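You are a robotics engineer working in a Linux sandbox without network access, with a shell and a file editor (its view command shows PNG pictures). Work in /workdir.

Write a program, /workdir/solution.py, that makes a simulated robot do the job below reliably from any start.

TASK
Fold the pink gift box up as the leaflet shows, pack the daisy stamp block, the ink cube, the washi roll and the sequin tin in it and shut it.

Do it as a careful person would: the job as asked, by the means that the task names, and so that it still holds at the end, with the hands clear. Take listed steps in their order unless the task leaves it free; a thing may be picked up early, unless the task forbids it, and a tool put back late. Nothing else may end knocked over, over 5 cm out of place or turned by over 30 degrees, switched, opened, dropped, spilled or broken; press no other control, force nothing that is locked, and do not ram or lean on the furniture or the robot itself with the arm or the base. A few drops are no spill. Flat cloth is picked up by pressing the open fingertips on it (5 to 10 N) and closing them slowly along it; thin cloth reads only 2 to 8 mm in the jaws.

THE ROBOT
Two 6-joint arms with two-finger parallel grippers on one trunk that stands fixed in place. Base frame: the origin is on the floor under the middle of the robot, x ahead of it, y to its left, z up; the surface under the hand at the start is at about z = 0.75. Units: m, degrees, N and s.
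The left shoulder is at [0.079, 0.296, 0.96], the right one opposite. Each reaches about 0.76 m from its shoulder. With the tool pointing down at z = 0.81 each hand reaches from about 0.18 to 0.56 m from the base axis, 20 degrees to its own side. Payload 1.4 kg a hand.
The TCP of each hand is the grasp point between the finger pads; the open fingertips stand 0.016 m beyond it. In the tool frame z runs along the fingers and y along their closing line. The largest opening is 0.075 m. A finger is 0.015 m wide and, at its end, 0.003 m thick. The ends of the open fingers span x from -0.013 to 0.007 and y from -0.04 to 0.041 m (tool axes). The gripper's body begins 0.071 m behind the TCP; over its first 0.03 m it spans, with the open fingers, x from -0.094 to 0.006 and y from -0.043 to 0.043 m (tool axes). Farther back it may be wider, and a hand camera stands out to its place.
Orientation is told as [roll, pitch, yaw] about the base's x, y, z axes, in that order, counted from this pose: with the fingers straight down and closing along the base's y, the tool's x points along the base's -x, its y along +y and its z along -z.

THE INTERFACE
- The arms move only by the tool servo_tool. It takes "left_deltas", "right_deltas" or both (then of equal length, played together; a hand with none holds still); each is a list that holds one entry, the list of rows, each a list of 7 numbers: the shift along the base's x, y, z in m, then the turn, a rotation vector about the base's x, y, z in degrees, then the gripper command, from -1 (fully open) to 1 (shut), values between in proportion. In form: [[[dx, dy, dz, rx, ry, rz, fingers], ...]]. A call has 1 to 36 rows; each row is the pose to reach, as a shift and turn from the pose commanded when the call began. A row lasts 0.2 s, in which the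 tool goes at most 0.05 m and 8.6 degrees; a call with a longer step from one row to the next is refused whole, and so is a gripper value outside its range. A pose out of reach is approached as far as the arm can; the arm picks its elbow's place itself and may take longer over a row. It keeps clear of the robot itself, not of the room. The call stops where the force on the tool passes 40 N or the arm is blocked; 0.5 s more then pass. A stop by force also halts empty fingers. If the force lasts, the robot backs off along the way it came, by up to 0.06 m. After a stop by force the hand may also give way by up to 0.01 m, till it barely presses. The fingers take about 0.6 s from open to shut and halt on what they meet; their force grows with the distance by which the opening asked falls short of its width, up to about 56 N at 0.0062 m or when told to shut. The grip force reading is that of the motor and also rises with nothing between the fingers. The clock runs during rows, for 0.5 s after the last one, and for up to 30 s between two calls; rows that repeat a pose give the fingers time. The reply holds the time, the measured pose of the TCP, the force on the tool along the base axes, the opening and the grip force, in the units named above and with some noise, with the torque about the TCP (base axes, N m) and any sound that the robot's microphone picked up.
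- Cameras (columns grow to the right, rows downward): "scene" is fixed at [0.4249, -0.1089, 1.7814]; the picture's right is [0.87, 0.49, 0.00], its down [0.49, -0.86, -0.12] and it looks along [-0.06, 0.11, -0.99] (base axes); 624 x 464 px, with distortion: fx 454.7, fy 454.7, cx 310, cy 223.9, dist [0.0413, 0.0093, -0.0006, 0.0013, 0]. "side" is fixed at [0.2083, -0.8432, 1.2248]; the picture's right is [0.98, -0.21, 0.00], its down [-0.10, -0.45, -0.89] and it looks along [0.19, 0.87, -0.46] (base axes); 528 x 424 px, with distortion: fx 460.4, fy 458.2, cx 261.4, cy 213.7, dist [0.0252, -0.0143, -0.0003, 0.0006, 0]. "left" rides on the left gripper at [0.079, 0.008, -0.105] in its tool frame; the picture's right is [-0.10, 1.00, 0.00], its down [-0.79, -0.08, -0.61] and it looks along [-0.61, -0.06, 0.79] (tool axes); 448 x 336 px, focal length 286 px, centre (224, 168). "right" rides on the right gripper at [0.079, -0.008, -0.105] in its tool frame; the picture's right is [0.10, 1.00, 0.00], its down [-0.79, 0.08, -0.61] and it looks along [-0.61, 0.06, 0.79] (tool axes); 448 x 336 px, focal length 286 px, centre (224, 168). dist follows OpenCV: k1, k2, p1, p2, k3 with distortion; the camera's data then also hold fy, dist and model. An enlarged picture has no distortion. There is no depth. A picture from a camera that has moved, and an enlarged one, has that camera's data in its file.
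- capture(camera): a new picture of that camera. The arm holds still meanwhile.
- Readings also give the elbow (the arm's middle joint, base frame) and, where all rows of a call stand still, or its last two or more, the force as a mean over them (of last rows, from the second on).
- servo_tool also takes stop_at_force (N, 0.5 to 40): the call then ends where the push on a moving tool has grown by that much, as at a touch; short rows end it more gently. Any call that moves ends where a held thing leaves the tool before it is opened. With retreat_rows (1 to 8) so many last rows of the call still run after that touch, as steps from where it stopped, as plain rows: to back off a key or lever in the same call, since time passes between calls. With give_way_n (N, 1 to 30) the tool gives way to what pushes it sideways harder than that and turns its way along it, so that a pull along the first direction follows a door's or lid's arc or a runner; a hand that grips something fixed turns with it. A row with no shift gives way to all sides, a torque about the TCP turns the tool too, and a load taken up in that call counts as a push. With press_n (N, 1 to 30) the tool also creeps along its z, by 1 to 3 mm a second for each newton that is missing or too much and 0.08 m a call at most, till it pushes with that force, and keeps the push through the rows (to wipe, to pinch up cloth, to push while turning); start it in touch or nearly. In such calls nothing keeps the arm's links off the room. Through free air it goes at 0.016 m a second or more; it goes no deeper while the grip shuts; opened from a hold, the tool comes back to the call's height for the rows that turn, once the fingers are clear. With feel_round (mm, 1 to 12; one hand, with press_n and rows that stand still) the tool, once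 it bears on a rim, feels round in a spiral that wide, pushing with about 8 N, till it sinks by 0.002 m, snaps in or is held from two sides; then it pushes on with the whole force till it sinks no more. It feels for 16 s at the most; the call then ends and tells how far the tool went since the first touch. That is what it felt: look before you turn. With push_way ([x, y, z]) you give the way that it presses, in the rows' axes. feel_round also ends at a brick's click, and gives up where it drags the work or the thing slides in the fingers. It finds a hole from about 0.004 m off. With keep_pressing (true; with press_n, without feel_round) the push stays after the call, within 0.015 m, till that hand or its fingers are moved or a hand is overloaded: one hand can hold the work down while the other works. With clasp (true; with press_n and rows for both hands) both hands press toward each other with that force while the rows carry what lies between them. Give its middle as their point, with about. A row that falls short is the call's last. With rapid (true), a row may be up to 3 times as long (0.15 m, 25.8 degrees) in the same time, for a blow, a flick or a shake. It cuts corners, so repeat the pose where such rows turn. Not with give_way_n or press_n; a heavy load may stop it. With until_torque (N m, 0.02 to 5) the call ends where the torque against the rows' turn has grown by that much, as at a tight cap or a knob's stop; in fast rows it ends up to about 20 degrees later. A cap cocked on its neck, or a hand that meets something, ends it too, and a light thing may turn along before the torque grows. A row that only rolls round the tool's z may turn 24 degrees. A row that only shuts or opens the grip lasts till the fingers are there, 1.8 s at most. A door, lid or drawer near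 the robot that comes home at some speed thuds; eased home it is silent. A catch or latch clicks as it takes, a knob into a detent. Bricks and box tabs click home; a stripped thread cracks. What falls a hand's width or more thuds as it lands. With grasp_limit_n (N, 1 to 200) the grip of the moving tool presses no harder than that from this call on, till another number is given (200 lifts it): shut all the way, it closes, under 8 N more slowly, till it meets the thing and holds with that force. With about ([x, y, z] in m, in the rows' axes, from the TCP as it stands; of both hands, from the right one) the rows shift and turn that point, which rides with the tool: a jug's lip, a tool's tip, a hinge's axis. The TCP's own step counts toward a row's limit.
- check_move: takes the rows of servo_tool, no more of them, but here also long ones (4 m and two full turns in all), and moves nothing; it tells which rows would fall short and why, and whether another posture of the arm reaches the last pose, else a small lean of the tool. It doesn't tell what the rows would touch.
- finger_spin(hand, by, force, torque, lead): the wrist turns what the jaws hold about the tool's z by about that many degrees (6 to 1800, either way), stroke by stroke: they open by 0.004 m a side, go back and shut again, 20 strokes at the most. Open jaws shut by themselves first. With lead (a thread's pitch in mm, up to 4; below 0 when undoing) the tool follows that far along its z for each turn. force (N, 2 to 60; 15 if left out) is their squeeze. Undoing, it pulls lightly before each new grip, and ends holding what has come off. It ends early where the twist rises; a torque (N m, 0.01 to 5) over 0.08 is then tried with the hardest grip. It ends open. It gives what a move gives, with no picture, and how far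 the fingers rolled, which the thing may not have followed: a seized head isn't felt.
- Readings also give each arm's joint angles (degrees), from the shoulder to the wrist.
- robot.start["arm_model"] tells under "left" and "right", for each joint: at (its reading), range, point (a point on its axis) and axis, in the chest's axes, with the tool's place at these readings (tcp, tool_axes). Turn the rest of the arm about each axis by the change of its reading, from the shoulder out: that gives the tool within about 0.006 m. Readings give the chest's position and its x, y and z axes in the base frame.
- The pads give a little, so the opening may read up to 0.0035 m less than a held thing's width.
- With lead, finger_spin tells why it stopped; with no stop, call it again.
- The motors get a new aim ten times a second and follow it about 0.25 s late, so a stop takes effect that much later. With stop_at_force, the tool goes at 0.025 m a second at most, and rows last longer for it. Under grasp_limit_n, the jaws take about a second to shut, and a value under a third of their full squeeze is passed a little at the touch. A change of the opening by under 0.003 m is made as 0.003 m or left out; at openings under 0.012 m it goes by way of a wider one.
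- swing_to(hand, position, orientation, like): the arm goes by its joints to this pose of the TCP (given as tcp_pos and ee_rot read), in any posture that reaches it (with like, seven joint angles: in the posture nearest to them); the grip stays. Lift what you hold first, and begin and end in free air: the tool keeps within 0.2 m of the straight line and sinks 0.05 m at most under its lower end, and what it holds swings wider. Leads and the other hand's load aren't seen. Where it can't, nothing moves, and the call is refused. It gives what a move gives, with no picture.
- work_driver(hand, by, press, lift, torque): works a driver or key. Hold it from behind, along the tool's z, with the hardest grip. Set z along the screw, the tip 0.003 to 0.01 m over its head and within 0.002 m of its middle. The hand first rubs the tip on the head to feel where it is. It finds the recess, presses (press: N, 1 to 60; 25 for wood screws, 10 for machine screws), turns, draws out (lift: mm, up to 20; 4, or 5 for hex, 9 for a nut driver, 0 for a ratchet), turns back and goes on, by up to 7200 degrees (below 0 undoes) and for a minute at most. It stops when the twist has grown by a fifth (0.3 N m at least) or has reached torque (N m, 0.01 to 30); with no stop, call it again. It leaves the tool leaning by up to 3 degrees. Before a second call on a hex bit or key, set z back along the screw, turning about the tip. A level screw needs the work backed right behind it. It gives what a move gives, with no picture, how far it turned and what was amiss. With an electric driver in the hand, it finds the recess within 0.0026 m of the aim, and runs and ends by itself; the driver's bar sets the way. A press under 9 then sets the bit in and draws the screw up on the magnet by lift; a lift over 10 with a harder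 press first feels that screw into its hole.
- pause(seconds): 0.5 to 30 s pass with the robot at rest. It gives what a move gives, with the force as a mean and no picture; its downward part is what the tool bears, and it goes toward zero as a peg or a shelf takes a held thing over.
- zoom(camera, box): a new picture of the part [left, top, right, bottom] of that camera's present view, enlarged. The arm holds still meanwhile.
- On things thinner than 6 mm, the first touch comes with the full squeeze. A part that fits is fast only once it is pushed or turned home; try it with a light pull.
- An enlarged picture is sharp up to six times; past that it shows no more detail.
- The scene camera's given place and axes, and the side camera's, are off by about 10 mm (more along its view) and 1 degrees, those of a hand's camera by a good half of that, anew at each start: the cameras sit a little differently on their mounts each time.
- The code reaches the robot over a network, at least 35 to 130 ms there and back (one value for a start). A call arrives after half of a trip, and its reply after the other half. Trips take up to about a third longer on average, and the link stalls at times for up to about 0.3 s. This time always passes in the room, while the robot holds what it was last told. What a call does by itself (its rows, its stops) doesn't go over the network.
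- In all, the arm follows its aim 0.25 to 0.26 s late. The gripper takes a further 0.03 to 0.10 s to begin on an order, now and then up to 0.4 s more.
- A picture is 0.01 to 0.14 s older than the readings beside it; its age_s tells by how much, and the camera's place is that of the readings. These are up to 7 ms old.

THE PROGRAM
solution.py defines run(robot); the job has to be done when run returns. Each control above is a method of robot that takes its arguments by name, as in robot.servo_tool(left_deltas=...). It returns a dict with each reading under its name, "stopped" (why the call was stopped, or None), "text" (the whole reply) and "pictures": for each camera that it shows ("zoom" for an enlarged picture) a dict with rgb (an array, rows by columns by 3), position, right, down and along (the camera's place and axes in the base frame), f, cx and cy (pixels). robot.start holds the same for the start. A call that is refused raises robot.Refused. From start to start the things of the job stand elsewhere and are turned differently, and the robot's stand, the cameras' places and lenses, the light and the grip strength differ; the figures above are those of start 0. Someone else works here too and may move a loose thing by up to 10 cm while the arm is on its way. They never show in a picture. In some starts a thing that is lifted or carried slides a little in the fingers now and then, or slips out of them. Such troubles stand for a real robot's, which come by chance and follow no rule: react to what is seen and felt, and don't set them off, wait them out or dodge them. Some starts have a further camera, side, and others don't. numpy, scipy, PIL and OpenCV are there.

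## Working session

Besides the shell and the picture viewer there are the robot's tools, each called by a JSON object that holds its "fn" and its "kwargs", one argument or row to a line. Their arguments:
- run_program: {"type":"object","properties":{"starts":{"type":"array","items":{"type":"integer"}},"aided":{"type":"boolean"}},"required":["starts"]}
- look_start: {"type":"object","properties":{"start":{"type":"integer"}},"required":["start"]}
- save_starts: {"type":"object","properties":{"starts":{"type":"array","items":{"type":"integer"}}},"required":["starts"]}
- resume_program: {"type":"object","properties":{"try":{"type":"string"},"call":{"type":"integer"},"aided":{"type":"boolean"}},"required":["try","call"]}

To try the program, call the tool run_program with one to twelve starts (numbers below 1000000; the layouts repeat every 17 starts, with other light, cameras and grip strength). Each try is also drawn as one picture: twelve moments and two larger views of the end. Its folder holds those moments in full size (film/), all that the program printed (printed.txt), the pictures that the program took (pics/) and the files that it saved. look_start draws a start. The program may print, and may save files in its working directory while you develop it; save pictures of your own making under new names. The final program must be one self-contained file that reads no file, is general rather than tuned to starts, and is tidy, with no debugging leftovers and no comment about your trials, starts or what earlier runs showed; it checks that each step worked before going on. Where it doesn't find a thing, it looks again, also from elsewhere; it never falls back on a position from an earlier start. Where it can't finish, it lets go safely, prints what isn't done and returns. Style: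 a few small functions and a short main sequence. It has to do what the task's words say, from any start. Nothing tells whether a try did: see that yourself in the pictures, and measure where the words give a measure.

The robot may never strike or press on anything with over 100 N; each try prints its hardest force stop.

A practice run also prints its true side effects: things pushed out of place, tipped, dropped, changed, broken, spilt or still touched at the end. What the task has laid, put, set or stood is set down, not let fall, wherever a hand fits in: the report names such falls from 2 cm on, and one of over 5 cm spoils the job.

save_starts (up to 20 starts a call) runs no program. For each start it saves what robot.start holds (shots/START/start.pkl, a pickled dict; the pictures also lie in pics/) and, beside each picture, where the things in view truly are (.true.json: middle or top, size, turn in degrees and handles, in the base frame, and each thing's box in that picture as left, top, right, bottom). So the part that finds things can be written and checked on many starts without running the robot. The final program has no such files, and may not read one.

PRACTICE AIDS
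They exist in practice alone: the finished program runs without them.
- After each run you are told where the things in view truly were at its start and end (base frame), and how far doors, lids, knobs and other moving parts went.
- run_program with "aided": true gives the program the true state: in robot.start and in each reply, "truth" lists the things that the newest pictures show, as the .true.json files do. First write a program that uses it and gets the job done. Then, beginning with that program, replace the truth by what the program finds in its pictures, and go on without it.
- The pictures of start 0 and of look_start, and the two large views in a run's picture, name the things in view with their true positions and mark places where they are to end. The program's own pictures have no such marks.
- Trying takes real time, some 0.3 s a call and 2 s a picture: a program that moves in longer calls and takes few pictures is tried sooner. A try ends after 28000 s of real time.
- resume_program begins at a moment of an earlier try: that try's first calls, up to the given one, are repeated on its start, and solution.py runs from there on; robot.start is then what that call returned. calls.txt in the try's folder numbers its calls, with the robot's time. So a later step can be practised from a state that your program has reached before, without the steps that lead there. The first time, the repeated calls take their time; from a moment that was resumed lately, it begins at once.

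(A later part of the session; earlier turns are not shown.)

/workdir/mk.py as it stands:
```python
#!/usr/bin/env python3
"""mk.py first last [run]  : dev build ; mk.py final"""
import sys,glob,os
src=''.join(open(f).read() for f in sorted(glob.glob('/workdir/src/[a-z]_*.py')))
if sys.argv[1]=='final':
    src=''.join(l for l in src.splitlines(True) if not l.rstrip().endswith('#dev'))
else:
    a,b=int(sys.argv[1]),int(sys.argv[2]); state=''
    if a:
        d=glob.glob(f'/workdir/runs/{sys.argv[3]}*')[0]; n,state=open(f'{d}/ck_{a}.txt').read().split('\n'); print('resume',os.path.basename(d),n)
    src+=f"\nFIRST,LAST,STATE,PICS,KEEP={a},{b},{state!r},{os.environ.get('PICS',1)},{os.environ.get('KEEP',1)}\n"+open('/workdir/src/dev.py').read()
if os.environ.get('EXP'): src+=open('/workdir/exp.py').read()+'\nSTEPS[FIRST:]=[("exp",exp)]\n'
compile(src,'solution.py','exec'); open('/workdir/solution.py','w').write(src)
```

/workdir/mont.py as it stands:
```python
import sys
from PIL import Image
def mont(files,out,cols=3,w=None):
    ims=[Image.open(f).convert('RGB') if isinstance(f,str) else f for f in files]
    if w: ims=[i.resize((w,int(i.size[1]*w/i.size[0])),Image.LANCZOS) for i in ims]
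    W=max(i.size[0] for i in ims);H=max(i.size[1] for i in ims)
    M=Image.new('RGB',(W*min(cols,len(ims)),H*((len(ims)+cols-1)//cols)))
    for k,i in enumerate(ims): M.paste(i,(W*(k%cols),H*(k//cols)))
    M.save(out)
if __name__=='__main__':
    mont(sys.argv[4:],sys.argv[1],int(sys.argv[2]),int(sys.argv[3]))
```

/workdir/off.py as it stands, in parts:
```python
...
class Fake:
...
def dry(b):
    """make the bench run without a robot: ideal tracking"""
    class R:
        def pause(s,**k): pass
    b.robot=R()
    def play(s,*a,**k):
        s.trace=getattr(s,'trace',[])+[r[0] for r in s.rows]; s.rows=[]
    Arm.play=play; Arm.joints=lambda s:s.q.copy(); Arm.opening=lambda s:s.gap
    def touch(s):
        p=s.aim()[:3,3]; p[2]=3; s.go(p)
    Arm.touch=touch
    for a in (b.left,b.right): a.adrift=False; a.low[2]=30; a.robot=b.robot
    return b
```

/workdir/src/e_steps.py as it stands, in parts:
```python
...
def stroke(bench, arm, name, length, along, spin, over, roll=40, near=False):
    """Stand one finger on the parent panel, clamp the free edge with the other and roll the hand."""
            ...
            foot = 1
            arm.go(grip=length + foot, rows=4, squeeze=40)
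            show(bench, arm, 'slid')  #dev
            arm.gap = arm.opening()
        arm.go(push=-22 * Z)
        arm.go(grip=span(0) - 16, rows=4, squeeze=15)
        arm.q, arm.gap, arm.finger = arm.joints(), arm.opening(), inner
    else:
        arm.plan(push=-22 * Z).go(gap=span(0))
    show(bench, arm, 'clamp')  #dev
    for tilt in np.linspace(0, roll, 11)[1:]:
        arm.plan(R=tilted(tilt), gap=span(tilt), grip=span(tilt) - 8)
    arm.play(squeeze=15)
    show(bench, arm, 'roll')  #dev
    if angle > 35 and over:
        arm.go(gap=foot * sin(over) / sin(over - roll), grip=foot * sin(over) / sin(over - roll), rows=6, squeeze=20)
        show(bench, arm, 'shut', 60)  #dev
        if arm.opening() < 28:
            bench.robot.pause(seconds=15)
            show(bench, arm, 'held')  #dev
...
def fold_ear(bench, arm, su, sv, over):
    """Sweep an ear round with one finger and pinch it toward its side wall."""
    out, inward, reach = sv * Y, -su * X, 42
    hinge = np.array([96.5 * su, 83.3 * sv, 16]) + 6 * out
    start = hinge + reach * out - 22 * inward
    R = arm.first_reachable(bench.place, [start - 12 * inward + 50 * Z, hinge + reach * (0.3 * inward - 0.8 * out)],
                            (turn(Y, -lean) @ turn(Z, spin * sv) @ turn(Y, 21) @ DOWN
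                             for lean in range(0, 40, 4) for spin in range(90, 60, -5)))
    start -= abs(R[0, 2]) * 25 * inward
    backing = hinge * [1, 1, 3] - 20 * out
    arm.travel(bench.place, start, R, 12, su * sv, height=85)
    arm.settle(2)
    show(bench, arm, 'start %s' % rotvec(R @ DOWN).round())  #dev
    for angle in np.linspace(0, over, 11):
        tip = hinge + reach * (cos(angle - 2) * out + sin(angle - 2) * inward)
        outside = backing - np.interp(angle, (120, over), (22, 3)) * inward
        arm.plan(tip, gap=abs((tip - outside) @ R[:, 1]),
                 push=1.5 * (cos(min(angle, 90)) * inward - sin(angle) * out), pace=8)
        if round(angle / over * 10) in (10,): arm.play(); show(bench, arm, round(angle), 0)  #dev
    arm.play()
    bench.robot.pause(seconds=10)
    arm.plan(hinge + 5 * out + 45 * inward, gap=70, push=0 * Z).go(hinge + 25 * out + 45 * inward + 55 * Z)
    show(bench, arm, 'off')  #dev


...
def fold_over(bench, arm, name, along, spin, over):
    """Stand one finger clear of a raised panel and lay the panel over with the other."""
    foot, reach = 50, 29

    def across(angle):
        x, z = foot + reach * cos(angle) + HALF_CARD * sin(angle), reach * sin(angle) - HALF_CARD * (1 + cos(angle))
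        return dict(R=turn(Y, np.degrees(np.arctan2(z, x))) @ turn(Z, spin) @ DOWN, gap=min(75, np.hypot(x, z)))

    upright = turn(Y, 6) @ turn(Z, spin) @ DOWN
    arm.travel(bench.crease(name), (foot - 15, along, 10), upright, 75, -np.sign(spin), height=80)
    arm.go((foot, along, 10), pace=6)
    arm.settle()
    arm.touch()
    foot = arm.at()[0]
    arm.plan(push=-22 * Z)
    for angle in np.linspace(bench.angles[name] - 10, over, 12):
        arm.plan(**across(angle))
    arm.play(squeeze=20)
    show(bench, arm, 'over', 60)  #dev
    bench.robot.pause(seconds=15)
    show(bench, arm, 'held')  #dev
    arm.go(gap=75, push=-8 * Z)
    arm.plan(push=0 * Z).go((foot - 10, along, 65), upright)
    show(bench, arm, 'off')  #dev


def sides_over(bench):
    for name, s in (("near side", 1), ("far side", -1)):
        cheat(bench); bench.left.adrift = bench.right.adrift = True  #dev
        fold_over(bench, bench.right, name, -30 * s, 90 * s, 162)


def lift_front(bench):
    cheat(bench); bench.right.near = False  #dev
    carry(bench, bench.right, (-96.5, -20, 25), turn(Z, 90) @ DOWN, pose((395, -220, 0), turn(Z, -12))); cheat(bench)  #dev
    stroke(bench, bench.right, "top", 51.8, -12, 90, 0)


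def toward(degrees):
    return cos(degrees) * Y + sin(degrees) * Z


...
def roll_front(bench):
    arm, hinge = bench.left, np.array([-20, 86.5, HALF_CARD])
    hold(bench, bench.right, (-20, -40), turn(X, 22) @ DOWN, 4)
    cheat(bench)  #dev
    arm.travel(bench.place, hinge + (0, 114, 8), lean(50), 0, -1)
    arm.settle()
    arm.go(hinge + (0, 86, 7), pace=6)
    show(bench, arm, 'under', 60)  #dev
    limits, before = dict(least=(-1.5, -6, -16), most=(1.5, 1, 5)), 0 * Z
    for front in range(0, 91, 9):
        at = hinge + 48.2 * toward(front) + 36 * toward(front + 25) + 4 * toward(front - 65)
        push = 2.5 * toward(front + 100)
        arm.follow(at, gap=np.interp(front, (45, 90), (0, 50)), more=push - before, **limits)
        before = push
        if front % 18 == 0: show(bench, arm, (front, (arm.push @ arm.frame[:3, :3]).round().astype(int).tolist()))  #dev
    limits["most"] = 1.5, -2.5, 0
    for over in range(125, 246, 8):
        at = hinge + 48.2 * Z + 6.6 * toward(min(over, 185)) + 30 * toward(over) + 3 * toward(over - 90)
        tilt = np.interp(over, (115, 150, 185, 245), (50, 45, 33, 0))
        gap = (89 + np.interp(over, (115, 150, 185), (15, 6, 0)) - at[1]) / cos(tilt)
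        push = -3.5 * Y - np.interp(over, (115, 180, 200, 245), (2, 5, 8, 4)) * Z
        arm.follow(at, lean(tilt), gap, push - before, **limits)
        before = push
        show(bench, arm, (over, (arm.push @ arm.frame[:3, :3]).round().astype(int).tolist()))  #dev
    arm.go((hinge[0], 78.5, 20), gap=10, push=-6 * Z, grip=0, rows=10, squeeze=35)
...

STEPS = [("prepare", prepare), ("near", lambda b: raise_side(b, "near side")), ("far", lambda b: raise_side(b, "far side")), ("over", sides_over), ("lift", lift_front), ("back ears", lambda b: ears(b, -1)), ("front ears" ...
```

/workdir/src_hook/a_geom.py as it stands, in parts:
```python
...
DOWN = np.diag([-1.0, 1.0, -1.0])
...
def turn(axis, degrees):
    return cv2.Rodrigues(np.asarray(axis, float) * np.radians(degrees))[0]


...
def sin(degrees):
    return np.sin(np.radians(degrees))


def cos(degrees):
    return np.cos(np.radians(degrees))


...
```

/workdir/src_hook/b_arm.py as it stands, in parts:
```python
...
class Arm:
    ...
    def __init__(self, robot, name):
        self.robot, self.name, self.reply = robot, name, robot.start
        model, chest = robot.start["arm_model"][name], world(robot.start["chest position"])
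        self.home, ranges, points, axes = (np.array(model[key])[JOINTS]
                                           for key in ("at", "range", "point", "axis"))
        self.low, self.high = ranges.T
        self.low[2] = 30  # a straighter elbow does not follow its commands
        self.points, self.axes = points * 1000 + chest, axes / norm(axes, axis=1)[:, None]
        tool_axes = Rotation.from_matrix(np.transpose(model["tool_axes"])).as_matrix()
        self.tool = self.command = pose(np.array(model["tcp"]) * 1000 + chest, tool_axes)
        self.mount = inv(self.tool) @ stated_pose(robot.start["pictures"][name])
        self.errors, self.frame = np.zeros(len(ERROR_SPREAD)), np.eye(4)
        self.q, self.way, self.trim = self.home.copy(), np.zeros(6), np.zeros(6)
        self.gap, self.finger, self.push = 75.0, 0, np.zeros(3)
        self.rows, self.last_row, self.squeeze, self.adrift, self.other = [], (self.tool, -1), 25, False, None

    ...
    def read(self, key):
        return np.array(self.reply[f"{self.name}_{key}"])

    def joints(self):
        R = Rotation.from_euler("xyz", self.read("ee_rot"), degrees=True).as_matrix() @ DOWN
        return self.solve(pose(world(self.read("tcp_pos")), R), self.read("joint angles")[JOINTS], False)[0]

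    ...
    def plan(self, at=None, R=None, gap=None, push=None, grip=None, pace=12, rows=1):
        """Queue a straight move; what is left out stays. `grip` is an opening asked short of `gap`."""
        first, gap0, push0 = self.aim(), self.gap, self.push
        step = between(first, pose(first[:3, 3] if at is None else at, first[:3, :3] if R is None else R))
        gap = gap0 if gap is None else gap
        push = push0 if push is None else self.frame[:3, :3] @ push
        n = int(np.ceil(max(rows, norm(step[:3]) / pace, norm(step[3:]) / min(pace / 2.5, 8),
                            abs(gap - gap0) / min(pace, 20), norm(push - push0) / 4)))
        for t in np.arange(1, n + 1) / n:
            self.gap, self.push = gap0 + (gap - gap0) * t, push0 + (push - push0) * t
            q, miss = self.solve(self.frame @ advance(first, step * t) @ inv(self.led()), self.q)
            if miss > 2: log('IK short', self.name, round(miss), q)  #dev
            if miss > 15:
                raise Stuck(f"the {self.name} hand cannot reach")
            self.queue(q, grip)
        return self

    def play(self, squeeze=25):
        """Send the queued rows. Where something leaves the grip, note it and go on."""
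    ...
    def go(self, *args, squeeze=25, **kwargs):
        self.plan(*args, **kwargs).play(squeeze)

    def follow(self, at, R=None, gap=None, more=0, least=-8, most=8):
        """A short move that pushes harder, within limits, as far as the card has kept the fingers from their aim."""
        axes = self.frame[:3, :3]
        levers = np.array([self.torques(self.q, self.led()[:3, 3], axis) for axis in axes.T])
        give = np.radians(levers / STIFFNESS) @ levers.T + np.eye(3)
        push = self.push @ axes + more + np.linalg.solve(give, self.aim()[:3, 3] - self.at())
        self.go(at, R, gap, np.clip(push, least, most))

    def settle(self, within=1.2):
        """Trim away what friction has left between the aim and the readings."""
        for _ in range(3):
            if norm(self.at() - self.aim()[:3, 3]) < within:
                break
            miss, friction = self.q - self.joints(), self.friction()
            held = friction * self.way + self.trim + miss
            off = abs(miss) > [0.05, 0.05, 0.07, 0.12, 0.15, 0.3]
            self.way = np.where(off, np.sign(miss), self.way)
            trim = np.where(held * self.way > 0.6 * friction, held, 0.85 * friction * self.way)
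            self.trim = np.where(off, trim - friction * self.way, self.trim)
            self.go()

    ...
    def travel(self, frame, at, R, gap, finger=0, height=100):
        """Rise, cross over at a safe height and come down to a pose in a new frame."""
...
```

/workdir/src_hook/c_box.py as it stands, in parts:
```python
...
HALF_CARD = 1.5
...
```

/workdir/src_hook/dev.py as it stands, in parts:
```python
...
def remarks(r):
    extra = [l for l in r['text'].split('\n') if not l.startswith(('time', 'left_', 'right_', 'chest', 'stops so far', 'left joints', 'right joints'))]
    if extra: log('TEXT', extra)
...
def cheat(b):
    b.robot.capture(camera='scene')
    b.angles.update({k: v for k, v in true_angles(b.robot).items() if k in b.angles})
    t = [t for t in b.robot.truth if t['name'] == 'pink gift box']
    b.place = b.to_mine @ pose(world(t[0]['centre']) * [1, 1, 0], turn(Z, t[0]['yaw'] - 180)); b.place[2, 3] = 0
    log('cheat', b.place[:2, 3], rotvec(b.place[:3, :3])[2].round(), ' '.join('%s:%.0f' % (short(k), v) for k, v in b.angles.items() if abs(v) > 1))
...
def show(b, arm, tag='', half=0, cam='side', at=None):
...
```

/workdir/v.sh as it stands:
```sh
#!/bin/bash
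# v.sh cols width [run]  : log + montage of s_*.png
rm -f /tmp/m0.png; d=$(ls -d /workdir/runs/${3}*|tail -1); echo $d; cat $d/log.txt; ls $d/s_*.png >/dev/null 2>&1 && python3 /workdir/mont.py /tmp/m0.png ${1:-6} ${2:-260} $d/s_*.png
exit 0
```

```bash
cd /workdir && python3 - <<'EOF'
p='src/e_steps.py'; s=open(p).read()
s=s.replace("    foot, reach = 50, 29\n","    foot, reach = 57, 36\n")
s=s.replace("x, z = foot + reach * cos(angle) + HALF_CARD * sin(angle), reach","x, z = foot + reach * cos(angle) + np.interp(angle, (125, 150), (1.5, 4)), reach")
s=s.replace('''    arm.plan(push=-22 * Z)
    for angle in np.linspace(bench.angles[name] - 10, over, 12):
        arm.plan(**across(angle))
''','''    arm.plan(push=-27 * Z)
    for angle in np.linspace(70, over, 12):
        arm.plan(**across(angle))
        if angle > 105: arm.play(squeeze=20); show(bench, arm, round(angle))  #dev
''').replace("90 * s, 162)","90 * s, 155)")
open(p,'w').write(s)
p='src/b_arm.py'; s=open(p).read()
s=s.replace("self.low[2] = 30","self.low[2] = 38").replace("self.trim = np.where(off, trim - friction * self.way, self.trim)","self.trim = np.where(off, np.clip(trim - friction * self.way, -friction, friction), self.trim)")
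open(p,'w').write(s)
EOF
sed -i 's/low\[2\] = 30/low[2] = 38/' src/dev.py; sed -i 's/low\[2\]=30/low[2]=38/' off.py; ./mk.py 3 3 026
```

```text
resume 026_start9 162
```

{"fn": "resume_program", "kwargs": {
  "try": "026_start9",
  "call": 162,
  "aided": true
}}

```text
start 9: the program ran to its end; ended at 394 s after 43 calls; force stops 0; side effects: none; picture: runs/058_start9/film.png
truly, at the start (base frame, m): pink gift box middle [0.398, -0.153, 0.751], turned -177.0 degrees; daisy stamp block middle [0.499, 0.195, 0.768], turned -88.0 degrees; pink gift box inside top [0.398, -0.155, 0.753], turned -177.0 degrees; ink cube middle [0.497, 0.115, 0.768], turned -98.0 degrees; washi roll middle [0.409, 0.198, 0.768], turned 88.0 degrees; sequin tin middle [0.407, 0.118, 0.767], turned -82.0 degrees; order board middle [0.453, 0.156, 0.754], turned -92.0 degrees; pink gift box right front ear middle [0.272, -0.047, 0.751], turned to -0.0 degrees (shut 90.0, open 0.0); pink gift box right side middle [0.278, -0.16, 0.751], turned to 0.0 degrees (shut 90.0, open 0.0); pink gift box front wall middle [0.392, -0.043, 0.751], turned to -0.0 degrees (shut 90.0, open 0.0); pink gift box wall top middle [0.391, -0.015, 0.751], turned to -0.0 degrees (shut 90.0, open 0.0); pink gift box inner wall middle [0.389, 0.012, 0.751], turned to 0.0 degrees (shut 90.0, open 0.0); pink gift box right back ear middle [0.284, -0.27, 0.751], turned to 0.0 degrees (shut 90.0, open 0.0); pink gift box back wall middle [0.404, -0.264, 0.751], turned to -0.0 degrees (shut 90.0, open 0.0); pink gift box left front ear middle [0.513, -0.035, 0.751], turned to -0.0 degrees (shut 90.0, open 0.0); pink gift box left side middle [0.519, -0.147, 0.751], turned to 0.0 degrees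 (shut 90.0, open 0.0)
truly, at the end (base frame, m): pink gift box middle [0.378, -0.154, 0.752], turned -175.0 degrees; daisy stamp block middle [0.499, 0.195, 0.768], turned -88.0 degrees; pink gift box inside top [0.378, -0.156, 0.753], turned -175.0 degrees; ink cube middle [0.497, 0.115, 0.768], turned -98.0 degrees; washi roll middle [0.409, 0.198, 0.768], turned 88.0 degrees; sequin tin middle [0.407, 0.118, 0.767], turned -82.0 degrees; pink gift box left side middle [0.475, -0.145, 0.776], turned to 87.2 degrees (shut 90.0, open 0.0); pink gift box left back ear middle [0.491, -0.254, 0.775], turned to -11.6 degrees (shut 90.0, open 0.0); pink gift box back wall middle [0.388, -0.265, 0.752], turned to -0.0 degrees (shut 90.0, open 0.0); pink gift box left front ear middle [0.47, -0.033, 0.775], turned to -11.6 degrees (shut 90.0, open 0.0); pink gift box front wall middle [0.367, -0.044, 0.752], turned to 0.0 degrees (shut 90.0, open 0.0); pink gift box right side middle [0.281, -0.163, 0.776], turned to 87.7 degrees (shut 90.0, open 0.0); pink gift box wall top middle [0.365, -0.017, 0.752], turned to -0.0 degrees (shut 90.0, open 0.0); pink gift box right back ear middle [0.285, -0.273, 0.775], turned to -12.3 degrees (shut 90.0, open 0.0); pink gift box left lid wing middle [0.508, -0.363, 0.752], turned to 0.0 degrees (shut 90.0, open 0.0); gift box leaflet middle [0.691, -0.169, 0.883], turned -92.0 degrees
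truly, parts that move: pink gift box right front ear turns from 90 (shut) to 0 (open) degrees: -0 at the start, -28.9 to -0 on the way, -12.3 at the end; pink gift box right side turns from 90 (shut) to 0 (open) degrees: 0 at the start, 0 to 146.9 on the way, 87.7 at the end; pink gift box front wall turns from 90 (shut) to 0 (open) degrees: -0 at the start, -0 to -0 on the way, 0 at the end; pink gift box wall top turns from 90 (shut) to 0 (open) degrees: -0 at the start, -0 to -0 on the way, -0 at the end; pink gift box inner wall turns from 90 (shut) to 0 (open) degrees: 0 at the start, 0 to 0 on the way, -0 at the end; pink gift box right back ear turns from 90 (shut) to 0 (open) degrees: 0 at the start, -28.9 to 0 on the way, -12.3 at the end; pink gift box back wall turns from 90 (shut) to 0 (open) degrees: -0 at the start, -0 to -0 on the way, -0 at the end; pink gift box left front ear turns from 90 (shut) to 0 (open) degrees: -0 at the start, -27.8 to -0 on the way, -11.6 at the end
```

```bash
cd /workdir && ./v.sh 4 390
```

```text
/workdir/runs/058_start9
cheat [ 366.3 -151.3] 5.0 fs:82 ns:79 nbe:-1
109 r [ 49 -32   8] e [-7 -2  6] F [-3 -1 30] Ty-0.6 o56/0 box [0 0 0 0 0] fs:82 nbe:-1 nfe:-1 ns:113
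116 r [ 49 -32   9] e [-8 -2  7] F [-2  0 30] Ty-0.5 o51/0 box [0 0 0 0 0] ns:119
124 r [ 49 -32   9] e [-8 -1  7] F [-3 -1 30] Ty-0.4 o46/0 box [0 0 0 0 0] ns:126
132 r [ 49 -32   9] e [-8 -2  7] F [-3  1 30] Ty-0.4 o43/0 box [0 0 0 0 0] ns:129
140 r [ 49 -31   9] e [-8 -1  7] F [ 1  1 26] Ty0.1 o38/0 box [0 0 0 0 0] nbe:-4 nfe:-4 ns:137
147 r [ 49 -30   9] e [-8  0  6] F [ 2  0 27] Ty0.2 o36/1 box [0 0 0 0 0] nbe:-13 nfe:-13 ns:141
155 r [ 48 -30   8] e [-9  0  6] F [ 2  0 26] Ty0.3 o33/3 box [0 0 0 0 0] nbe:-27 nfe:-27 ns:146
over r [ 48 -30   8] e [-9  0  6] F [ 2  0 26] Ty0.3 o33/3 box [0 0 0 0 0] 
held r [ 48 -30   8] e [-9  0  6] F [ 2  0 26] Ty0.3 o33/3 box [0 0 0 0 0] nbe:-29 nfe:-29
off r [ 45 -32  64] e [-2 -2 -1] F [ 0  1 -1] Ty0.0 o75/0 box [0 0 1 0 0] nbe:-12 nfe:-12 ns:88
cheat [ 366.3 -151.3] 5.0 fs:82 ns:88 nfe:-12 nbe:-12
109 r [59 31  4] e [-1  1  2] F [-2  0 25] Ty-0.5 o59/0 box [0 0 0 0 0] fs:113
116 r [58 31  4] e [-2  1  2] F [-4  1 25] Ty-0.5 o54/0 box [0 0 0 0 0] fs:119
124 r [58 31  4] e [-2  1  2] F [-2  0 25] Ty-0.4 o49/0 box [0 0 0 0 0] fs:124
132 r [58 31  4] e [-2  1  2] F [-1  4 27] Ty-0.2 o45/0 box [0 0 0 0 0] fs:130
140 r [58 32  3] e [-2  2  1] F [ 2  0 30] Ty-0.0 o42/0 box [0 0 0 0 0] fbe:-3 ffe:-3 fs:136
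147 r [57 33  3] e [-3  3  1] F [ 2  0 26] Ty0.3 o39/2 box [0 0 0 0 0] fbe:-12 ffe:-12 fs:141
155 r [55 33  2] e [-5  3  1] F [ 2  0 26] Ty0.4 o36/3 box [0 0 0 0 0] fbe:-24 ffe:-24 fs:145
over r [55 33  2] e [-5  3  1] F [ 2  0 26] Ty0.4 o36/3 box [0 0 0 0 0] 
held r [55 33  2] e [-5  3  1] F [ 2  0 26] Ty0.4 o36/3 box [0 0 0 0 0] fbe:-28 ffe:-28 fs:146
off r [50 28 64] e [ 0 -2 -1] F [ 3  2 -1] Ty0.1 o75/0 box [0 0 1 0 0] fbe:-12 ffe:-12 fs:87
== done 3 over call 205 sim 394 real 79
```

```bash
cd /workdir; sed -i 's/start = hinge + reach \* out - 22 \* inward/start = hinge + reach * out - 30 * inward/' src/e_steps.py && ./mk.py 4 7 058
```

```text
resume 058_start9 205
```

{"fn": "resume_program", "kwargs": {
  "try": "058_start9",
  "call": 205,
  "aided": true
}}

```text
start 9: the program ran to its end; ended at 669 s after 121 calls; force stops 0; side effects: kit box is still touched; kit box front is still touched; kit box right front ear is still touched; picture: runs/059_start9/film.png
truly, at the start (base frame, m): pink gift box middle [0.398, -0.153, 0.751], turned -177.0 degrees; daisy stamp block middle [0.499, 0.195, 0.768], turned -88.0 degrees; pink gift box inside top [0.398, -0.155, 0.753], turned -177.0 degrees; ink cube middle [0.497, 0.115, 0.768], turned -98.0 degrees; washi roll middle [0.409, 0.198, 0.768], turned 88.0 degrees; sequin tin middle [0.407, 0.118, 0.767], turned -82.0 degrees; order board middle [0.453, 0.156, 0.754], turned -92.0 degrees; pink gift box right front ear middle [0.272, -0.047, 0.751], turned to -0.0 degrees (shut 90.0, open 0.0); pink gift box right side middle [0.278, -0.16, 0.751], turned to 0.0 degrees (shut 90.0, open 0.0); pink gift box front wall middle [0.392, -0.043, 0.751], turned to -0.0 degrees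 (shut 90.0, open 0.0); pink gift box wall top middle [0.391, -0.015, 0.751], turned to -0.0 degrees (shut 90.0, open 0.0); pink gift box inner wall middle [0.389, 0.012, 0.751], turned to 0.0 degrees (shut 90.0, open 0.0); pink gift box right back ear middle [0.284, -0.27, 0.751], turned to 0.0 degrees (shut 90.0, open 0.0); pink gift box back wall middle [0.404, -0.264, 0.751], turned to -0.0 degrees (shut 90.0, open 0.0); pink gift box left front ear middle [0.513, -0.035, 0.751], turned to -0.0 degrees (shut 90.0, open 0.0); pink gift box left side middle [0.519, -0.147, 0.751], turned to 0.0 degrees (shut 90.0, open 0.0)
truly, at the end (base frame, m): pink gift box middle [0.408, -0.218, 0.751], turned 169.0 degrees; daisy stamp block middle [0.499, 0.195, 0.768], turned -88.0 degrees; pink gift box inside top [0.408, -0.22, 0.753], turned 169.0 degrees; ink cube middle [0.497, 0.115, 0.768], turned -98.0 degrees; washi roll middle [0.409, 0.198, 0.768], turned 88.0 degrees; sequin tin middle [0.407, 0.118, 0.767], turned -82.0 degrees; pink gift box right front ear middle [0.356, -0.108, 0.777], turned to 59.0 degrees (shut 90.0, open 0.0); pink gift box front wall middle [0.429, -0.11, 0.751], turned to -0.0 degrees (shut 90.0, open 0.0); pink gift box wall top middle [0.435, -0.083, 0.752], turned to 10.8 degrees (shut 90.0, open 0.0); pink gift box right back ear middle [0.323, -0.288, 0.777], turned to 86.9 degrees (shut 90.0, open 0.0); pink gift box back wall middle [0.388, -0.327, 0.751], turned to 0.0 degrees (shut 90.0, open 0.0); pink gift box inner wall middle [0.44, -0.057, 0.758], turned to 1.4 degrees (shut 90.0, open 0.0); pink gift box right side middle [0.313, -0.2, 0.776], turned to 87.5 degrees (shut 90.0, open 0.0); pink gift box left back ear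 middle [0.462, -0.315, 0.777], turned to 86.5 degrees (shut 90.0, open 0.0); pink gift box left front ear middle [0.492, -0.148, 0.777], turned to 86.8 degrees (shut 90.0, open 0.0); pink gift box left side middle [0.505, -0.237, 0.776], turned to 86.3 degrees (shut 90.0, open 0.0)
truly, parts that move: pink gift box right front ear turns from 90 (shut) to 0 (open) degrees: -0 at the start, -28.9 to 143.1 on the way, 59 at the end; pink gift box right side turns from 90 (shut) to 0 (open) degrees: 0 at the start, 0 to 146.9 on the way, 87.5 at the end; pink gift box front wall turns from 90 (shut) to 0 (open) degrees: -0 at the start, -0.1 to -0 on the way, -0 at the end; pink gift box wall top turns from 90 (shut) to 0 (open) degrees: -0 at the start, -0 to 36.7 on the way, 10.8 at the end; pink gift box inner wall turns from 90 (shut) to 0 (open) degrees: 0 at the start, -0.3 to 16 on the way, 1.4 at the end; pink gift box right back ear turns from 90 (shut) to 0 (open) degrees: 0 at the start, -28.9 to 146.2 on the way, 86.9 at the end; pink gift box back wall turns from 90 (shut) to 0 (open) degrees: -0 at the start, -0 to -0 on the way, 0 at the end; pink gift box left front ear turns from 90 (shut) to 0 (open) degrees: -0 at the start, -27.8 to 146.1 on the way, 86.8 at the end
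```

```bash
cd /workdir && ./v.sh 4 390
```

```text
/workdir/runs/059_start9
cheat [ 366.3 -151.3] 5.0 fs:87 ffe:-12 fbe:-12 ns:88 nfe:-12 nbe:-12
took r [-92 -20  24] e [ 5  0 -1] F [-1  0  0] Ty0.0 o2/22 box [ 4 -1  1  0  0] fbe:-12 fs:87 nbe:-12 nfe:-12 ns:89
put r [-96 -20  69] e [ 1  0 -1] F [ 0  0 -1] Ty-0.0 o46/0 box [2 3 1 1 0] ns:88
cheat [ 398.  -217.5] -11.0 fs:87 ffe:-12 fbe:-12 ns:88 nfe:-12 nbe:-12
touch r [ 20 -10   2] e [0 0 0] F [0 0 6] Ty0.1 o75/0 box [0 0 1 0 0] ffe:-12
clamp r [ 19 -12   3] e [ 2 -2  5] F [ 0 -1 26] Ty-0.1 o71/12 box [1 2 1 0 0] 
roll r [11 -9  4] e [-6  1  7] F [-3 -1 21] Ty-0.3 o58/5 box [0 0 1 0 0] inner:16 top:37
off r [13 -8 57] e [-6  4 -3] F [ 2 -2  1] Ty0.0 o75/0 box [0 0 1 0 0] inner:2 top:14
== done 4 lift call 226 sim 436 real 114
cheat [ 398.  -217.5] -11.0 top:14 inner:2 fs:87 ffe:-12 fbe:-12 ns:88 nfe:-12 nbe:-12
hold l [ -9 114  -4] e [-2 -5 -6] F [ 2 -3 29] Ty-0.5 o60/0 box [0 0 1 0 0] 
start [ 16.  16. -89.] r [-127 -131   17] e [-1  1  1] F [ 0  0 -2] Ty-0.1 o12/0 box [0 0 1 0 0] 
145 r [-72 -53  18] e [-1  3  2] F [ 0 -2 -1] Ty-0.0 o27/1 box [0 0 1 0 0] nbe:146
off r [ -48 -114   71] e [3 1 0] F [ 0  0 -1] Ty-0.0 o70/0 box [0 0 1 0 0] nbe:87 ns:87
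start [ 16.  16. -89.] r [ 126 -131   16] e [0 0 0] F [-1  0 -1] Ty0.0 o12/0 box [0 0 1 0 0] 
145 r [ 71 -55  14] e [ 0  1 -2] F [ 3 -1  0] Ty-0.0 o26/0 box [0 0 1 0 0] fbe:145 fs:88
off r [  51 -115   68] e [-1 -1 -3] F [ 0  0 -1] Ty-0.0 o70/0 box [0 0 1 0 0] fbe:87 fs:86
== done 5 back ears call 254 sim 517 real 202
cheat [ 398.  -217.5] -11.0 top:14 inner:2 fs:86 ffe:-12 fbe:87 ns:87 nfe:-12 nbe:87
hold r [  -5 -119    2] e [-4 -1 -3] F [ 0 -1 30] Ty-0.4 o61/0 box [-1  2  1  0  0] 
start [-13.  18.  69.] l [-129  130   15] e [ 1 -1 -1] F [0 0 0] Ty-0.0 o12/0 box [-1  2  1  0  0] 
145 l [-74  62  14] e [-3  6 -2] F [-2  3  1] Ty0.0 o31/0 box [-1  2  0  0  0] nfe:140 ns:91
off l [-51 111  68] e [ 0 -3 -3] F [ 0 -1 -1] Ty-0.0 o70/0 box [-1  2  0  0  0] nfe:85 ns:88
start [-33.  -6.  73.] l [134 132  13] e [-2  1 -3] F [-5  1  2] Ty-0.0 o12/0 box [-1  2  0  0  0] 
145 l [72 55 20] e [0 0 4] F [-4  4  1] Ty0.0 o36/1 box [-2  1  0  0  0] ffe:145 fs:83 top:11
off l [ 48 115  64] e [-4  1 -7] F [-1  0 -1] Ty-0.0 o70/0 box [-2  1  0  0  0] ffe:87 fs:86
== done 6 front ears call 280 sim 605 real 306
hold r [-24 -38   5] e [-4  2  0] F [-1 -1 31] Ty-0.1 o4/0 box [-2  2  0  0  0] 
cheat [ 396.1 -215.4] -11.0 top:11 inner:2 fs:86 ffe:87 fbe:86 ns:88 nfe:85 nbe:87
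under l [-19 183   6] e [ 1 11 -3] F [-4  5  3] Ty-0.0 o0/28 box [0 0 0 0 0] inner:-0 top:6
TEXT ['stopped in row 1 (left hand): the arm was blocked; the commanded pose is now the measured one']
(0, [1, -3, 2]) l [ -7 160  35] e [13 -9 22] F [0 0 0] Ty0.0 o0/28 box [ 0 -1  0  0  0] inner:1 top:11
(18, [-2, -1, -1]) l [-20 158  40] e [ 0 -4  2] F [ 2  0 -1] Ty-0.0 o0/28 box [ 0 -1  0  0  0] 
(36, [-1, -1, -1]) l [-27 148  55] e [-7  1 -4] F [ 1  1 -2] Ty-0.1 o0/28 box [ 0 -1  0  0  0] 
(54, [1, -3, -2]) l [-21 128  72] e [-1  2 -3] F [ 0  1 -1] Ty-0.0 o10/0 box [ 0 -1  0  0  0] 
(72, [2, -4, -2]) l [-22 101  81] e [-2  0 -2] F [-2  1  1] Ty0.0 o30/0 box [ 0 -1  0  0  0] 
(90, [1, -3, -2]) l [-21  77  79] e [-1  2 -5] F [-2  1  1] Ty0.0 o50/0 box [ 0 -1  0  0  0] 
(125, [1, -5, -4]) l [-28  67  69] e [ -8  -1 -12] F [-3  1  1] Ty-0.0 o50/0 box [ 0 -1  0  0  0] 
(133, [2, -4, -3]) l [-22  66  69] e [-2  2 -9] F [-2  1  0] Ty0.0 o54/0 box [ 0 -1  0  0  0] 
(141, [1, -3, -2]) l [-20  61  72] e [ 0  1 -3] F [-2  1  0] Ty-0.0 o54/0 box [ 0 -1  0  0  0] 
(149, [1, -3, -2]) l [-21  58  67] e [-1  2 -4] F [-3  2  0] Ty0.0 o54/0 box [ 0 -1  0  0  0] 
(157, [1, -3, -2]) l [-21  53  66] e [-1 -1  0] F [-2  0  1] Ty-0.0 o54/0 box [ 0 -1  0  0  0] 
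(165, [1, -3, -2]) l [-21  53  60] e [-1  1 -2] F [-2  2  1] Ty-0.0 o54/0 box [ 0 -1  0  0  0] 
(173, [1, -3, -3]) l [-21  51  53] e [-1  1 -4] F [-3  2  0] Ty-0.0 o50/0 box [ 0 -1  0  0  0] 
(181, [1, -3, -2]) l [-23  51  46] e [-3  1 -6] F [-2  2  1] Ty-0.0 o48/0 box [ 0 -1  0  0  0] 
(189, [1, -3, -3]) l [-25  54  37] e [ -5   5 -11] F [-2  2  0] Ty0.0 o44/0 box [ 0 -1  0  0  0] 
(197, [1, -3, -3]) l [-22  50  38] e [-2  0 -5] F [-2  1  1] Ty-0.0 o44/0 box [0 0 0 0 0] 
(205, [1, -3, -2]) l [-18  47  39] e [ 2 -4  0] F [-2  1  1] Ty0.0 o41/0 box [0 0 0 0 0] 
(213, [0, -3, -1]) l [-19  44  41] e [ 1 -9  6] F [-2  3  0] Ty-0.0 o37/0 box [0 0 0 0 0] 
(221, [0, -3, 0]) l [-18  43  41] e [  2 -13   9] F [-2  4  0] Ty-0.0 o35/0 box [0 0 0 0 0] 
(229, [0, -3, 0]) l [-18  44  37] e [  2 -14   9] F [-3  4  0] Ty-0.0 o31/0 box [0 0 0 0 0] 
(237, [0, -3, 0]) l [-19  46  33] e [  1 -15   8] F [-3  3  0] Ty-0.0 o29/0 box [0 0 0 0 0] 
(245, [0, -3, 0]) l [-15  45  31] e [  5 -19   8] F [-3  3  0] Ty-0.0 o24/0 box [0 0 0 0 0] 
squeezed l [-30  86   7] e [-10   8 -14] F [ 1 -1  1] Ty-0.0 o0/18 box [0 0 0 0 0] nfe:63
held l [-30  86   7] e [-10   8 -14] F [ 1 -1  1] Ty-0.0 o0/18 box [0 0 0 0 0] nfe:61
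down l [-32  85   6] e [-12   7 -14] F [ 3 -4 15] Ty0.0 o0/18 box [0 0 0 0 0] nfe:59
== done 7 front call 326 sim 669 real 379
```

```bash
cd /workdir; python3 - <<'EOF'
p='src/b_arm.py'; s=open(p).read()
s=s.replace("norm(push - push0) / 4)))","norm((push - push0) / [1.2, 1.2, 4]))))")
s=s.replace("self.go(at, R, gap, np.clip(push, least, most))","self.go(at, R, gap, np.clip(push, least, most), rows=2)")
open(p,'w').write(s)
p='src/e_steps.py'; s=open(p).read()
s=s.replace('''    stroke(bench, bench.right, "top", 51.8, -12, 90, 0)
''','''

def lift_top(bench):
    cheat(bench); bench.right.near = False  #dev
    stroke(bench, bench.right, "top", 51.8, -15, 90, 0, 50)
    cheat(bench)  #dev
''').replace('("front", roll_front)','("top", lift_top), ("front", roll_front)')
s=s.replace("hinge + (0, 86, 7), pace=6","hinge + (0, 78, 7), pace=6").replace("36 * toward(front + 25) + 4 * toward(front - 65)","30 * toward(front + 35) + 4 * toward(front - 55)").replace("range(125, 246, 8)","range(133, 246, 8)")
open(p,'w').write(s)
EOF
./mk.py 7 8 059
```

```text
resume 059_start9 280
```

{"fn": "resume_program", "kwargs": {
  "try": "059_start9",
  "call": 280,
  "aided": true
}}

```text
start 9: the program ran to its end; ended at 697 s after 61 calls; force stops 0; side effects: kit box is still touched; kit box front is still touched; kit box inner is still touched; picture: runs/060_start9/film.png
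truly, at the start (base frame, m): pink gift box middle [0.398, -0.153, 0.751], turned -177.0 degrees; daisy stamp block middle [0.499, 0.195, 0.768], turned -88.0 degrees; pink gift box inside top [0.398, -0.155, 0.753], turned -177.0 degrees; ink cube middle [0.497, 0.115, 0.768], turned -98.0 degrees; washi roll middle [0.409, 0.198, 0.768], turned 88.0 degrees; sequin tin middle [0.407, 0.118, 0.767], turned -82.0 degrees; order board middle [0.453, 0.156, 0.754], turned -92.0 degrees; pink gift box right front ear middle [0.272, -0.047, 0.751], turned to -0.0 degrees (shut 90.0, open 0.0); pink gift box right side middle [0.278, -0.16, 0.751], turned to 0.0 degrees (shut 90.0, open 0.0); pink gift box front wall middle [0.392, -0.043, 0.751], turned to -0.0 degrees (shut 90.0, open 0.0); pink gift box wall top middle [0.391, -0.015, 0.751], turned to -0.0 degrees (shut 90.0, open 0.0); pink gift box inner wall middle [0.389, 0.012, 0.751], turned to 0.0 degrees (shut 90.0, open 0.0); pink gift box right back ear middle [0.284, -0.27, 0.751], turned to 0.0 degrees (shut 90.0, open 0.0); pink gift box back wall middle [0.404, -0.264, 0.751], turned to -0.0 degrees (shut 90.0, open 0.0); pink gift box left front ear middle [0.513, -0.035, 0.751], turned to -0.0 degrees (shut 90.0, open 0.0); pink gift box left side middle [0.519, -0.147, 0.751], turned to 0.0 degrees (shut 90.0, open 0.0)
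truly, at the end (base frame, m): pink gift box middle [0.407, -0.228, 0.751], turned 169.0 degrees; daisy stamp block middle [0.499, 0.195, 0.768], turned -88.0 degrees; pink gift box inside top [0.407, -0.229, 0.753], turned 169.0 degrees; ink cube middle [0.497, 0.115, 0.768], turned -98.0 degrees; washi roll middle [0.409, 0.198, 0.768], turned 88.0 degrees; sequin tin middle [0.407, 0.118, 0.767], turned -82.0 degrees; pink gift box wall top middle [0.423, -0.146, 0.799], turned to 96.6 degrees (shut 90.0, open 0.0); pink gift box inner wall middle [0.421, -0.158, 0.777], turned to 61.3 degrees (shut 90.0, open 0.0); pink gift box front wall middle [0.423, -0.142, 0.776], turned to 89.6 degrees (shut 90.0, open 0.0); pink gift box right front ear middle [0.357, -0.133, 0.775], turned to 89.6 degrees (shut 90.0, open 0.0); pink gift box right back ear middle [0.323, -0.298, 0.775], turned to 86.7 degrees (shut 90.0, open 0.0); pink gift box back wall middle [0.386, -0.336, 0.751], turned to 0.0 degrees (shut 90.0, open 0.0); pink gift box right side middle [0.313, -0.209, 0.776], turned to 90.5 degrees (shut 90.0, open 0.0); pink gift box left front ear middle [0.489, -0.158, 0.775], turned to 89.6 degrees (shut 90.0, open 0.0); pink gift box left back ear middle [0.459, -0.324, 0.775], turned to 86.3 degrees (shut 90.0, open 0.0); pink gift box left side middle [0.502, -0.246, 0.776], turned to 90.4 degrees (shut 90.0, open 0.0)
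truly, parts that move: pink gift box right front ear turns from 90 (shut) to 0 (open) degrees: -0 at the start, -12.3 to 143.1 on the way, 89.6 at the end; pink gift box right side turns from 90 (shut) to 0 (open) degrees: 0 at the start, 0 to 90.6 on the way, 90.5 at the end; pink gift box front wall turns from 90 (shut) to 0 (open) degrees: -0 at the start, -0.1 to 90.7 on the way, 89.6 at the end; pink gift box wall top turns from 90 (shut) to 0 (open) degrees: -0 at the start, -0 to 98.6 on the way, 96.6 at the end; pink gift box inner wall turns from 90 (shut) to 0 (open) degrees: 0 at the start, 0 to 61.4 on the way, 61.3 at the end; pink gift box right back ear turns from 90 (shut) to 0 (open) degrees: 0 at the start, -12.3 to 146.2 on the way, 86.7 at the end; pink gift box back wall turns from 90 (shut) to 0 (open) degrees: -0 at the start, -0 to -0 on the way, 0 at the end; pink gift box left front ear turns from 90 (shut) to 0 (open) degrees: -0 at the start, -11.6 to 146.1 on the way, 89.6 at the end
```

```bash
cd /workdir && ./v.sh 4 390
```

```text
/workdir/runs/060_start9
cheat [ 396.  -216.4] -11.0 top:14 inner:2 fs:86 ffe:87 fbe:86 ns:88 nfe:-12 nbe:87
touch r [ 19 -15   1] e [0 0 0] F [-1  0  5] Ty-0.2 o75/0 box [0 0 1 0 0] fbe:86 ffe:87 fs:86 inner:2 nbe:87 nfe:85 ns:88 top:11
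clamp r [ 19 -16   3] e [ 0 -1  2] F [-1  0 20] Ty-0.8 o70/2 box [0 0 1 0 0] 
roll r [  5 -17   4] e [-14  -2   3] F [-8 -1 22] Ty-0.1 o49/4 box [ 0 -2  1  0  0] ffe:77 inner:17 top:45
off r [ 14 -12  58] e [-5  3 -2] F [ 2 -2 -1] Ty0.0 o75/0 box [ 1 -8  1  0  0] inner:3 top:17
cheat [ 395.  -224.4] -11.0 top:17 inner:3 fs:86 ffe:77 fbe:86 ns:88 nfe:85 nbe:87
== done 7 top call 295 sim 632 real 292
hold r [-25 -38   7] e [-4  2  2] F [-1  0 29] Ty-0.1 o3/0 box [0 0 0 0 0] 
cheat [ 395.  -224.4] -11.0 top:17 inner:3 fs:86 ffe:77 fbe:86 ns:88 nfe:85 nbe:87
under l [-19 172   5] e [ 1  7 -4] F [-2  2  2] Ty-0.0 o0/29 box [0 0 0 0 0] inner:5 top:20
(0, [0, -2, 2]) l [-18 162  19] e [2 0 3] F [-1  2 -1] Ty-0.0 o0/29 box [0 0 0 0 0] front:6 inner:8 top:28
(18, [0, -2, 2]) l [-19 153  38] e [ 1 -1  0] F [ 1  2 -3] Ty-0.0 o0/29 box [0 0 0 0 0] front:18 top:30
(36, [-1, -2, 2]) l [-20 138  57] e [ 0 -1  0] F [ 1  2 -2] Ty-0.1 o0/29 box [0 0 0 0 0] ffe:78 fs:85 front:34
(54, [-1, -2, 1]) l [-23 117  71] e [-3 -2  1] F [-1  3  0] Ty-0.0 o9/0 box [0 0 0 0 0] ffe:82 fs:82 front:52 top:32
(72, [0, -3, -1]) l [-20  97  76] e [ 0  0 -1] F [-3  4  2] Ty0.0 o30/0 box [0 0 0 0 0] ffe:85 front:66 inner:9 nfe:87 ns:87
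(90, [0, -2, -1]) l [-21  71  79] e [-1 -2  2] F [-2  3  2] Ty0.1 o50/0 box [0 0 0 0 0] ffe:88 front:83 nfe:89
(133, [1, -3, -4]) l [-21  61  80] e [-1 -2  1] F [0 2 2] Ty0.0 o53/1 box [0 0 0 0 0] ffe:90 front:89
(141, [1, -3, -4]) l [-22  56  76] e [-2 -4  1] F [-2  1  4] Ty0.0 o53/1 box [0 0 0 0 0] ffe:93 front:90 inner:11 nfe:90 top:36
(149, [1, -3, -4]) l [-22  54  71] e [-2 -2  0] F [-2  3  4] Ty0.0 o56/1 box [0 0 0 0 0] ffe:94 inner:13 top:40
(157, [1, -3, -5]) l [-22  51  68] e [-2 -3  1] F [-2  3  5] Ty0.0 o53/1 box [0 0 0 0 0] ffe:95 inner:15 nfe:92 top:46
(165, [1, -3, -5]) l [-22  49  63] e [-2 -3  0] F [-1  3  4] Ty0.1 o53/1 box [0 0 0 0 0] ffe:97 nfe:92 top:55
(173, [1, -3, -5]) l [-22  47  58] e [-2 -3  1] F [-2  3  5] Ty-0.0 o51/1 box [0 0 0 0 0] ffe:98 fs:84 top:63
(181, [1, -3, -5]) l [-22  46  52] e [-2 -4  0] F [-2  1  5] Ty0.0 o48/2 box [0 0 0 0 0] fs:86 inner:16 nfe:94 top:72
(189, [1, -3, -6]) l [-23  46  46] e [-3 -4 -2] F [-1  2  5] Ty0.0 o45/1 box [0 0 0 0 0] ffe:96 fs:89 ns:88 top:84
(197, [1, -3, -7]) l [-22  48  37] e [-2 -3 -6] F [-1  2  5] Ty0.0 o42/2 box [0 0 0 0 0] ffe:93 fs:90 ns:90 top:98
(205, [0, -3, -6]) l [-22  48  37] e [-2 -3 -2] F [-2  2  5] Ty0.0 o40/1 box [0 0 0 0 0] nfe:93
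(213, [0, -3, -4]) l [-22  50  35] e [-2 -3  0] F [-2  4  4] Ty0.0 o37/1 box [ 0 -1  0  0  0] inner:19
(221, [0, -3, -3]) l [-23  53  34] e [-3 -3  3] F [-2  5  5] Ty0.0 o34/2 box [ 0 -1  0  0  0] ffe:92 inner:22 nfe:92 top:98
(229, [1, -3, -3]) l [-23  56  32] e [-3 -2  4] F [-2  6  4] Ty0.0 o31/3 box [ 0 -1  0  0  0] inner:28
TEXT ['stopped in row 2 (left hand): the held thing left the tool; the commanded pose is now the measured one']
(237, [1, -3, -3]) l [-23  59  29] e [-3 -2  4] F [-6  6  8] Ty0.1 o27/4 box [ 0 -1  0  0  0] ffe:90 inner:37 nfe:90
TEXT ['stopped in row 2 (left hand): the held thing left the tool; the commanded pose is now the measured one']
(245, [2, -3, -3]) l [-23  62  27] e [-3 -2  4] F [-5  7  7] Ty0.1 o24/5 box [ 0 -1  0  0  0] inner:46
squeezed l [-19  72  29] e [ 1 -7  9] F [ 2 -3 10] Ty0.1 o17/27 box [ 0 -1  0  0  0] inner:60 top:97
held l [-19  72  29] e [ 1 -7  9] F [ 2 -3 10] Ty0.1 o17/27 box [ 0 -1  0  0  0] inner:61
down l [-21  69  27] e [-1 -9  7] F [-1  0 22] Ty-0.1 o17/16 box [ 0 -1  0  0  0] 
== done 8 front call 341 sim 697 real 379
```

```bash
cd /workdir; cat > exp.py <<'EOF'
def exp(b):
    arm = b.left
    arm.finger, arm.gap, arm.q = 1, 17, arm.joints()
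    arm.go((-20, 88, 27), gap=28, push=0 * Z)
    show(b, arm, 'open')
    arm.go((-20, 88, 10), push=-10 * Z, pace=4)
    show(b, arm, 'low')
    arm.go(gap=10, push=-3 * Z, grip=0, rows=10, squeeze=35)
    show(b, arm, 'squeezed')
    remarks(b.robot.pause(seconds=4))
    show(b, arm, 'held')
    arm.go(gap=14, push=0 * Z)
    arm.go((-20, 89, 30))
    show(b, arm, 'up')
    arm.go(gap=10, grip=0, rows=6, squeeze=35)
    show(b, arm, 'squeezed')
    arm.go(grip=0, push=-25 * Z, squeeze=15)
    show(b, arm, 'down')
    b.right.travel(b.place, (70, -20, 150), turn(X, 25) @ turn(Z, -90) @ DOWN, 45, -1)
    show(b, arm, 'clear', 70)
EOF
EXP=1 ./mk.py 9 9 060
```

```text
resume 060_start9 341
```

{"fn": "resume_program", "kwargs": {
  "try": "060_start9",
  "call": 341,
  "aided": true
}}

```text
start 9: the program ran to its end; ended at 699 s after 2 calls; force stops 1, the hardest at 46 N; side effects: kit box is still touched; kit box inner is still touched; picture: runs/061_start9/film.png
truly, at the start (base frame, m): pink gift box middle [0.398, -0.153, 0.751], turned -177.0 degrees; daisy stamp block middle [0.499, 0.195, 0.768], turned -88.0 degrees; pink gift box inside top [0.398, -0.155, 0.753], turned -177.0 degrees; ink cube middle [0.497, 0.115, 0.768], turned -98.0 degrees; washi roll middle [0.409, 0.198, 0.768], turned 88.0 degrees; sequin tin middle [0.407, 0.118, 0.767], turned -82.0 degrees; order board middle [0.453, 0.156, 0.754], turned -92.0 degrees; pink gift box right front ear middle [0.272, -0.047, 0.751], turned to -0.0 degrees (shut 90.0, open 0.0); pink gift box right side middle [0.278, -0.16, 0.751], turned to 0.0 degrees (shut 90.0, open 0.0); pink gift box front wall middle [0.392, -0.043, 0.751], turned to -0.0 degrees (shut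 90.0, open 0.0); pink gift box wall top middle [0.391, -0.015, 0.751], turned to -0.0 degrees (shut 90.0, open 0.0); pink gift box inner wall middle [0.389, 0.012, 0.751], turned to 0.0 degrees (shut 90.0, open 0.0); pink gift box right back ear middle [0.284, -0.27, 0.751], turned to 0.0 degrees (shut 90.0, open 0.0); pink gift box back wall middle [0.404, -0.264, 0.751], turned to -0.0 degrees (shut 90.0, open 0.0); pink gift box left front ear middle [0.513, -0.035, 0.751], turned to -0.0 degrees (shut 90.0, open 0.0); pink gift box left side middle [0.519, -0.147, 0.751], turned to 0.0 degrees (shut 90.0, open 0.0)
truly, at the end (base frame, m): pink gift box middle [0.407, -0.228, 0.751], turned 169.0 degrees; daisy stamp block middle [0.499, 0.195, 0.768], turned -88.0 degrees; pink gift box inside top [0.407, -0.229, 0.753], turned 169.0 degrees; ink cube middle [0.497, 0.115, 0.768], turned -98.0 degrees; washi roll middle [0.409, 0.198, 0.768], turned 88.0 degrees; sequin tin middle [0.407, 0.118, 0.767], turned -82.0 degrees; pink gift box inner wall middle [0.421, -0.157, 0.777], turned to 62.1 degrees (shut 90.0, open 0.0); pink gift box right front ear middle [0.357, -0.133, 0.775], turned to 89.5 degrees (shut 90.0, open 0.0); pink gift box front wall middle [0.424, -0.142, 0.776], turned to 88.7 degrees (shut 90.0, open 0.0); pink gift box wall top middle [0.423, -0.145, 0.799], turned to 96.4 degrees (shut 90.0, open 0.0); pink gift box right back ear middle [0.323, -0.298, 0.775], turned to 86.7 degrees (shut 90.0, open 0.0); pink gift box back wall middle [0.386, -0.336, 0.751], turned to 0.0 degrees (shut 90.0, open 0.0); pink gift box right side middle [0.313, -0.209, 0.776], turned to 90.4 degrees (shut 90.0, open 0.0); pink gift box left back ear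 middle [0.459, -0.324, 0.775], turned to 86.3 degrees (shut 90.0, open 0.0); pink gift box left side middle [0.502, -0.246, 0.776], turned to 90.3 degrees (shut 90.0, open 0.0); pink gift box lid middle [0.366, -0.44, 0.751], turned to -0.0 degrees (shut 90.0, open 0.0)
truly, parts that move: pink gift box right front ear turns from 90 (shut) to 0 (open) degrees: -0 at the start, -0 to 94.3 on the way, 89.5 at the end; pink gift box right side turns from 90 (shut) to 0 (open) degrees: 0 at the start, 0 to 90.5 on the way, 90.4 at the end; pink gift box front wall turns from 90 (shut) to 0 (open) degrees: -0 at the start, -0.1 to 90.7 on the way, 88.7 at the end; pink gift box wall top turns from 90 (shut) to 0 (open) degrees: -0 at the start, -0 to 98.6 on the way, 96.4 at the end; pink gift box inner wall turns from 90 (shut) to 0 (open) degrees: 0 at the start, 0 to 62.4 on the way, 62.1 at the end; pink gift box right back ear turns from 90 (shut) to 0 (open) degrees: 0 at the start, 0 to 86.9 on the way, 86.7 at the end; pink gift box back wall turns from 90 (shut) to 0 (open) degrees: -0 at the start, -0 to -0 on the way, 0 at the end; pink gift box left front ear turns from 90 (shut) to 0 (open) degrees: -0 at the start, -0 to 98.1 on the way, 89.5 at the end
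```

```bash
cd /workdir && ./v.sh 2 600
```

```text
/workdir/runs/061_start9
TEXT ['stopped in row 2 (left hand): the force on the tool passed its limit at 46 N (the readings are from after the stop); the commanded pose is now the measured one']
FAILED exp Stuck('the left arm was held up') 
```

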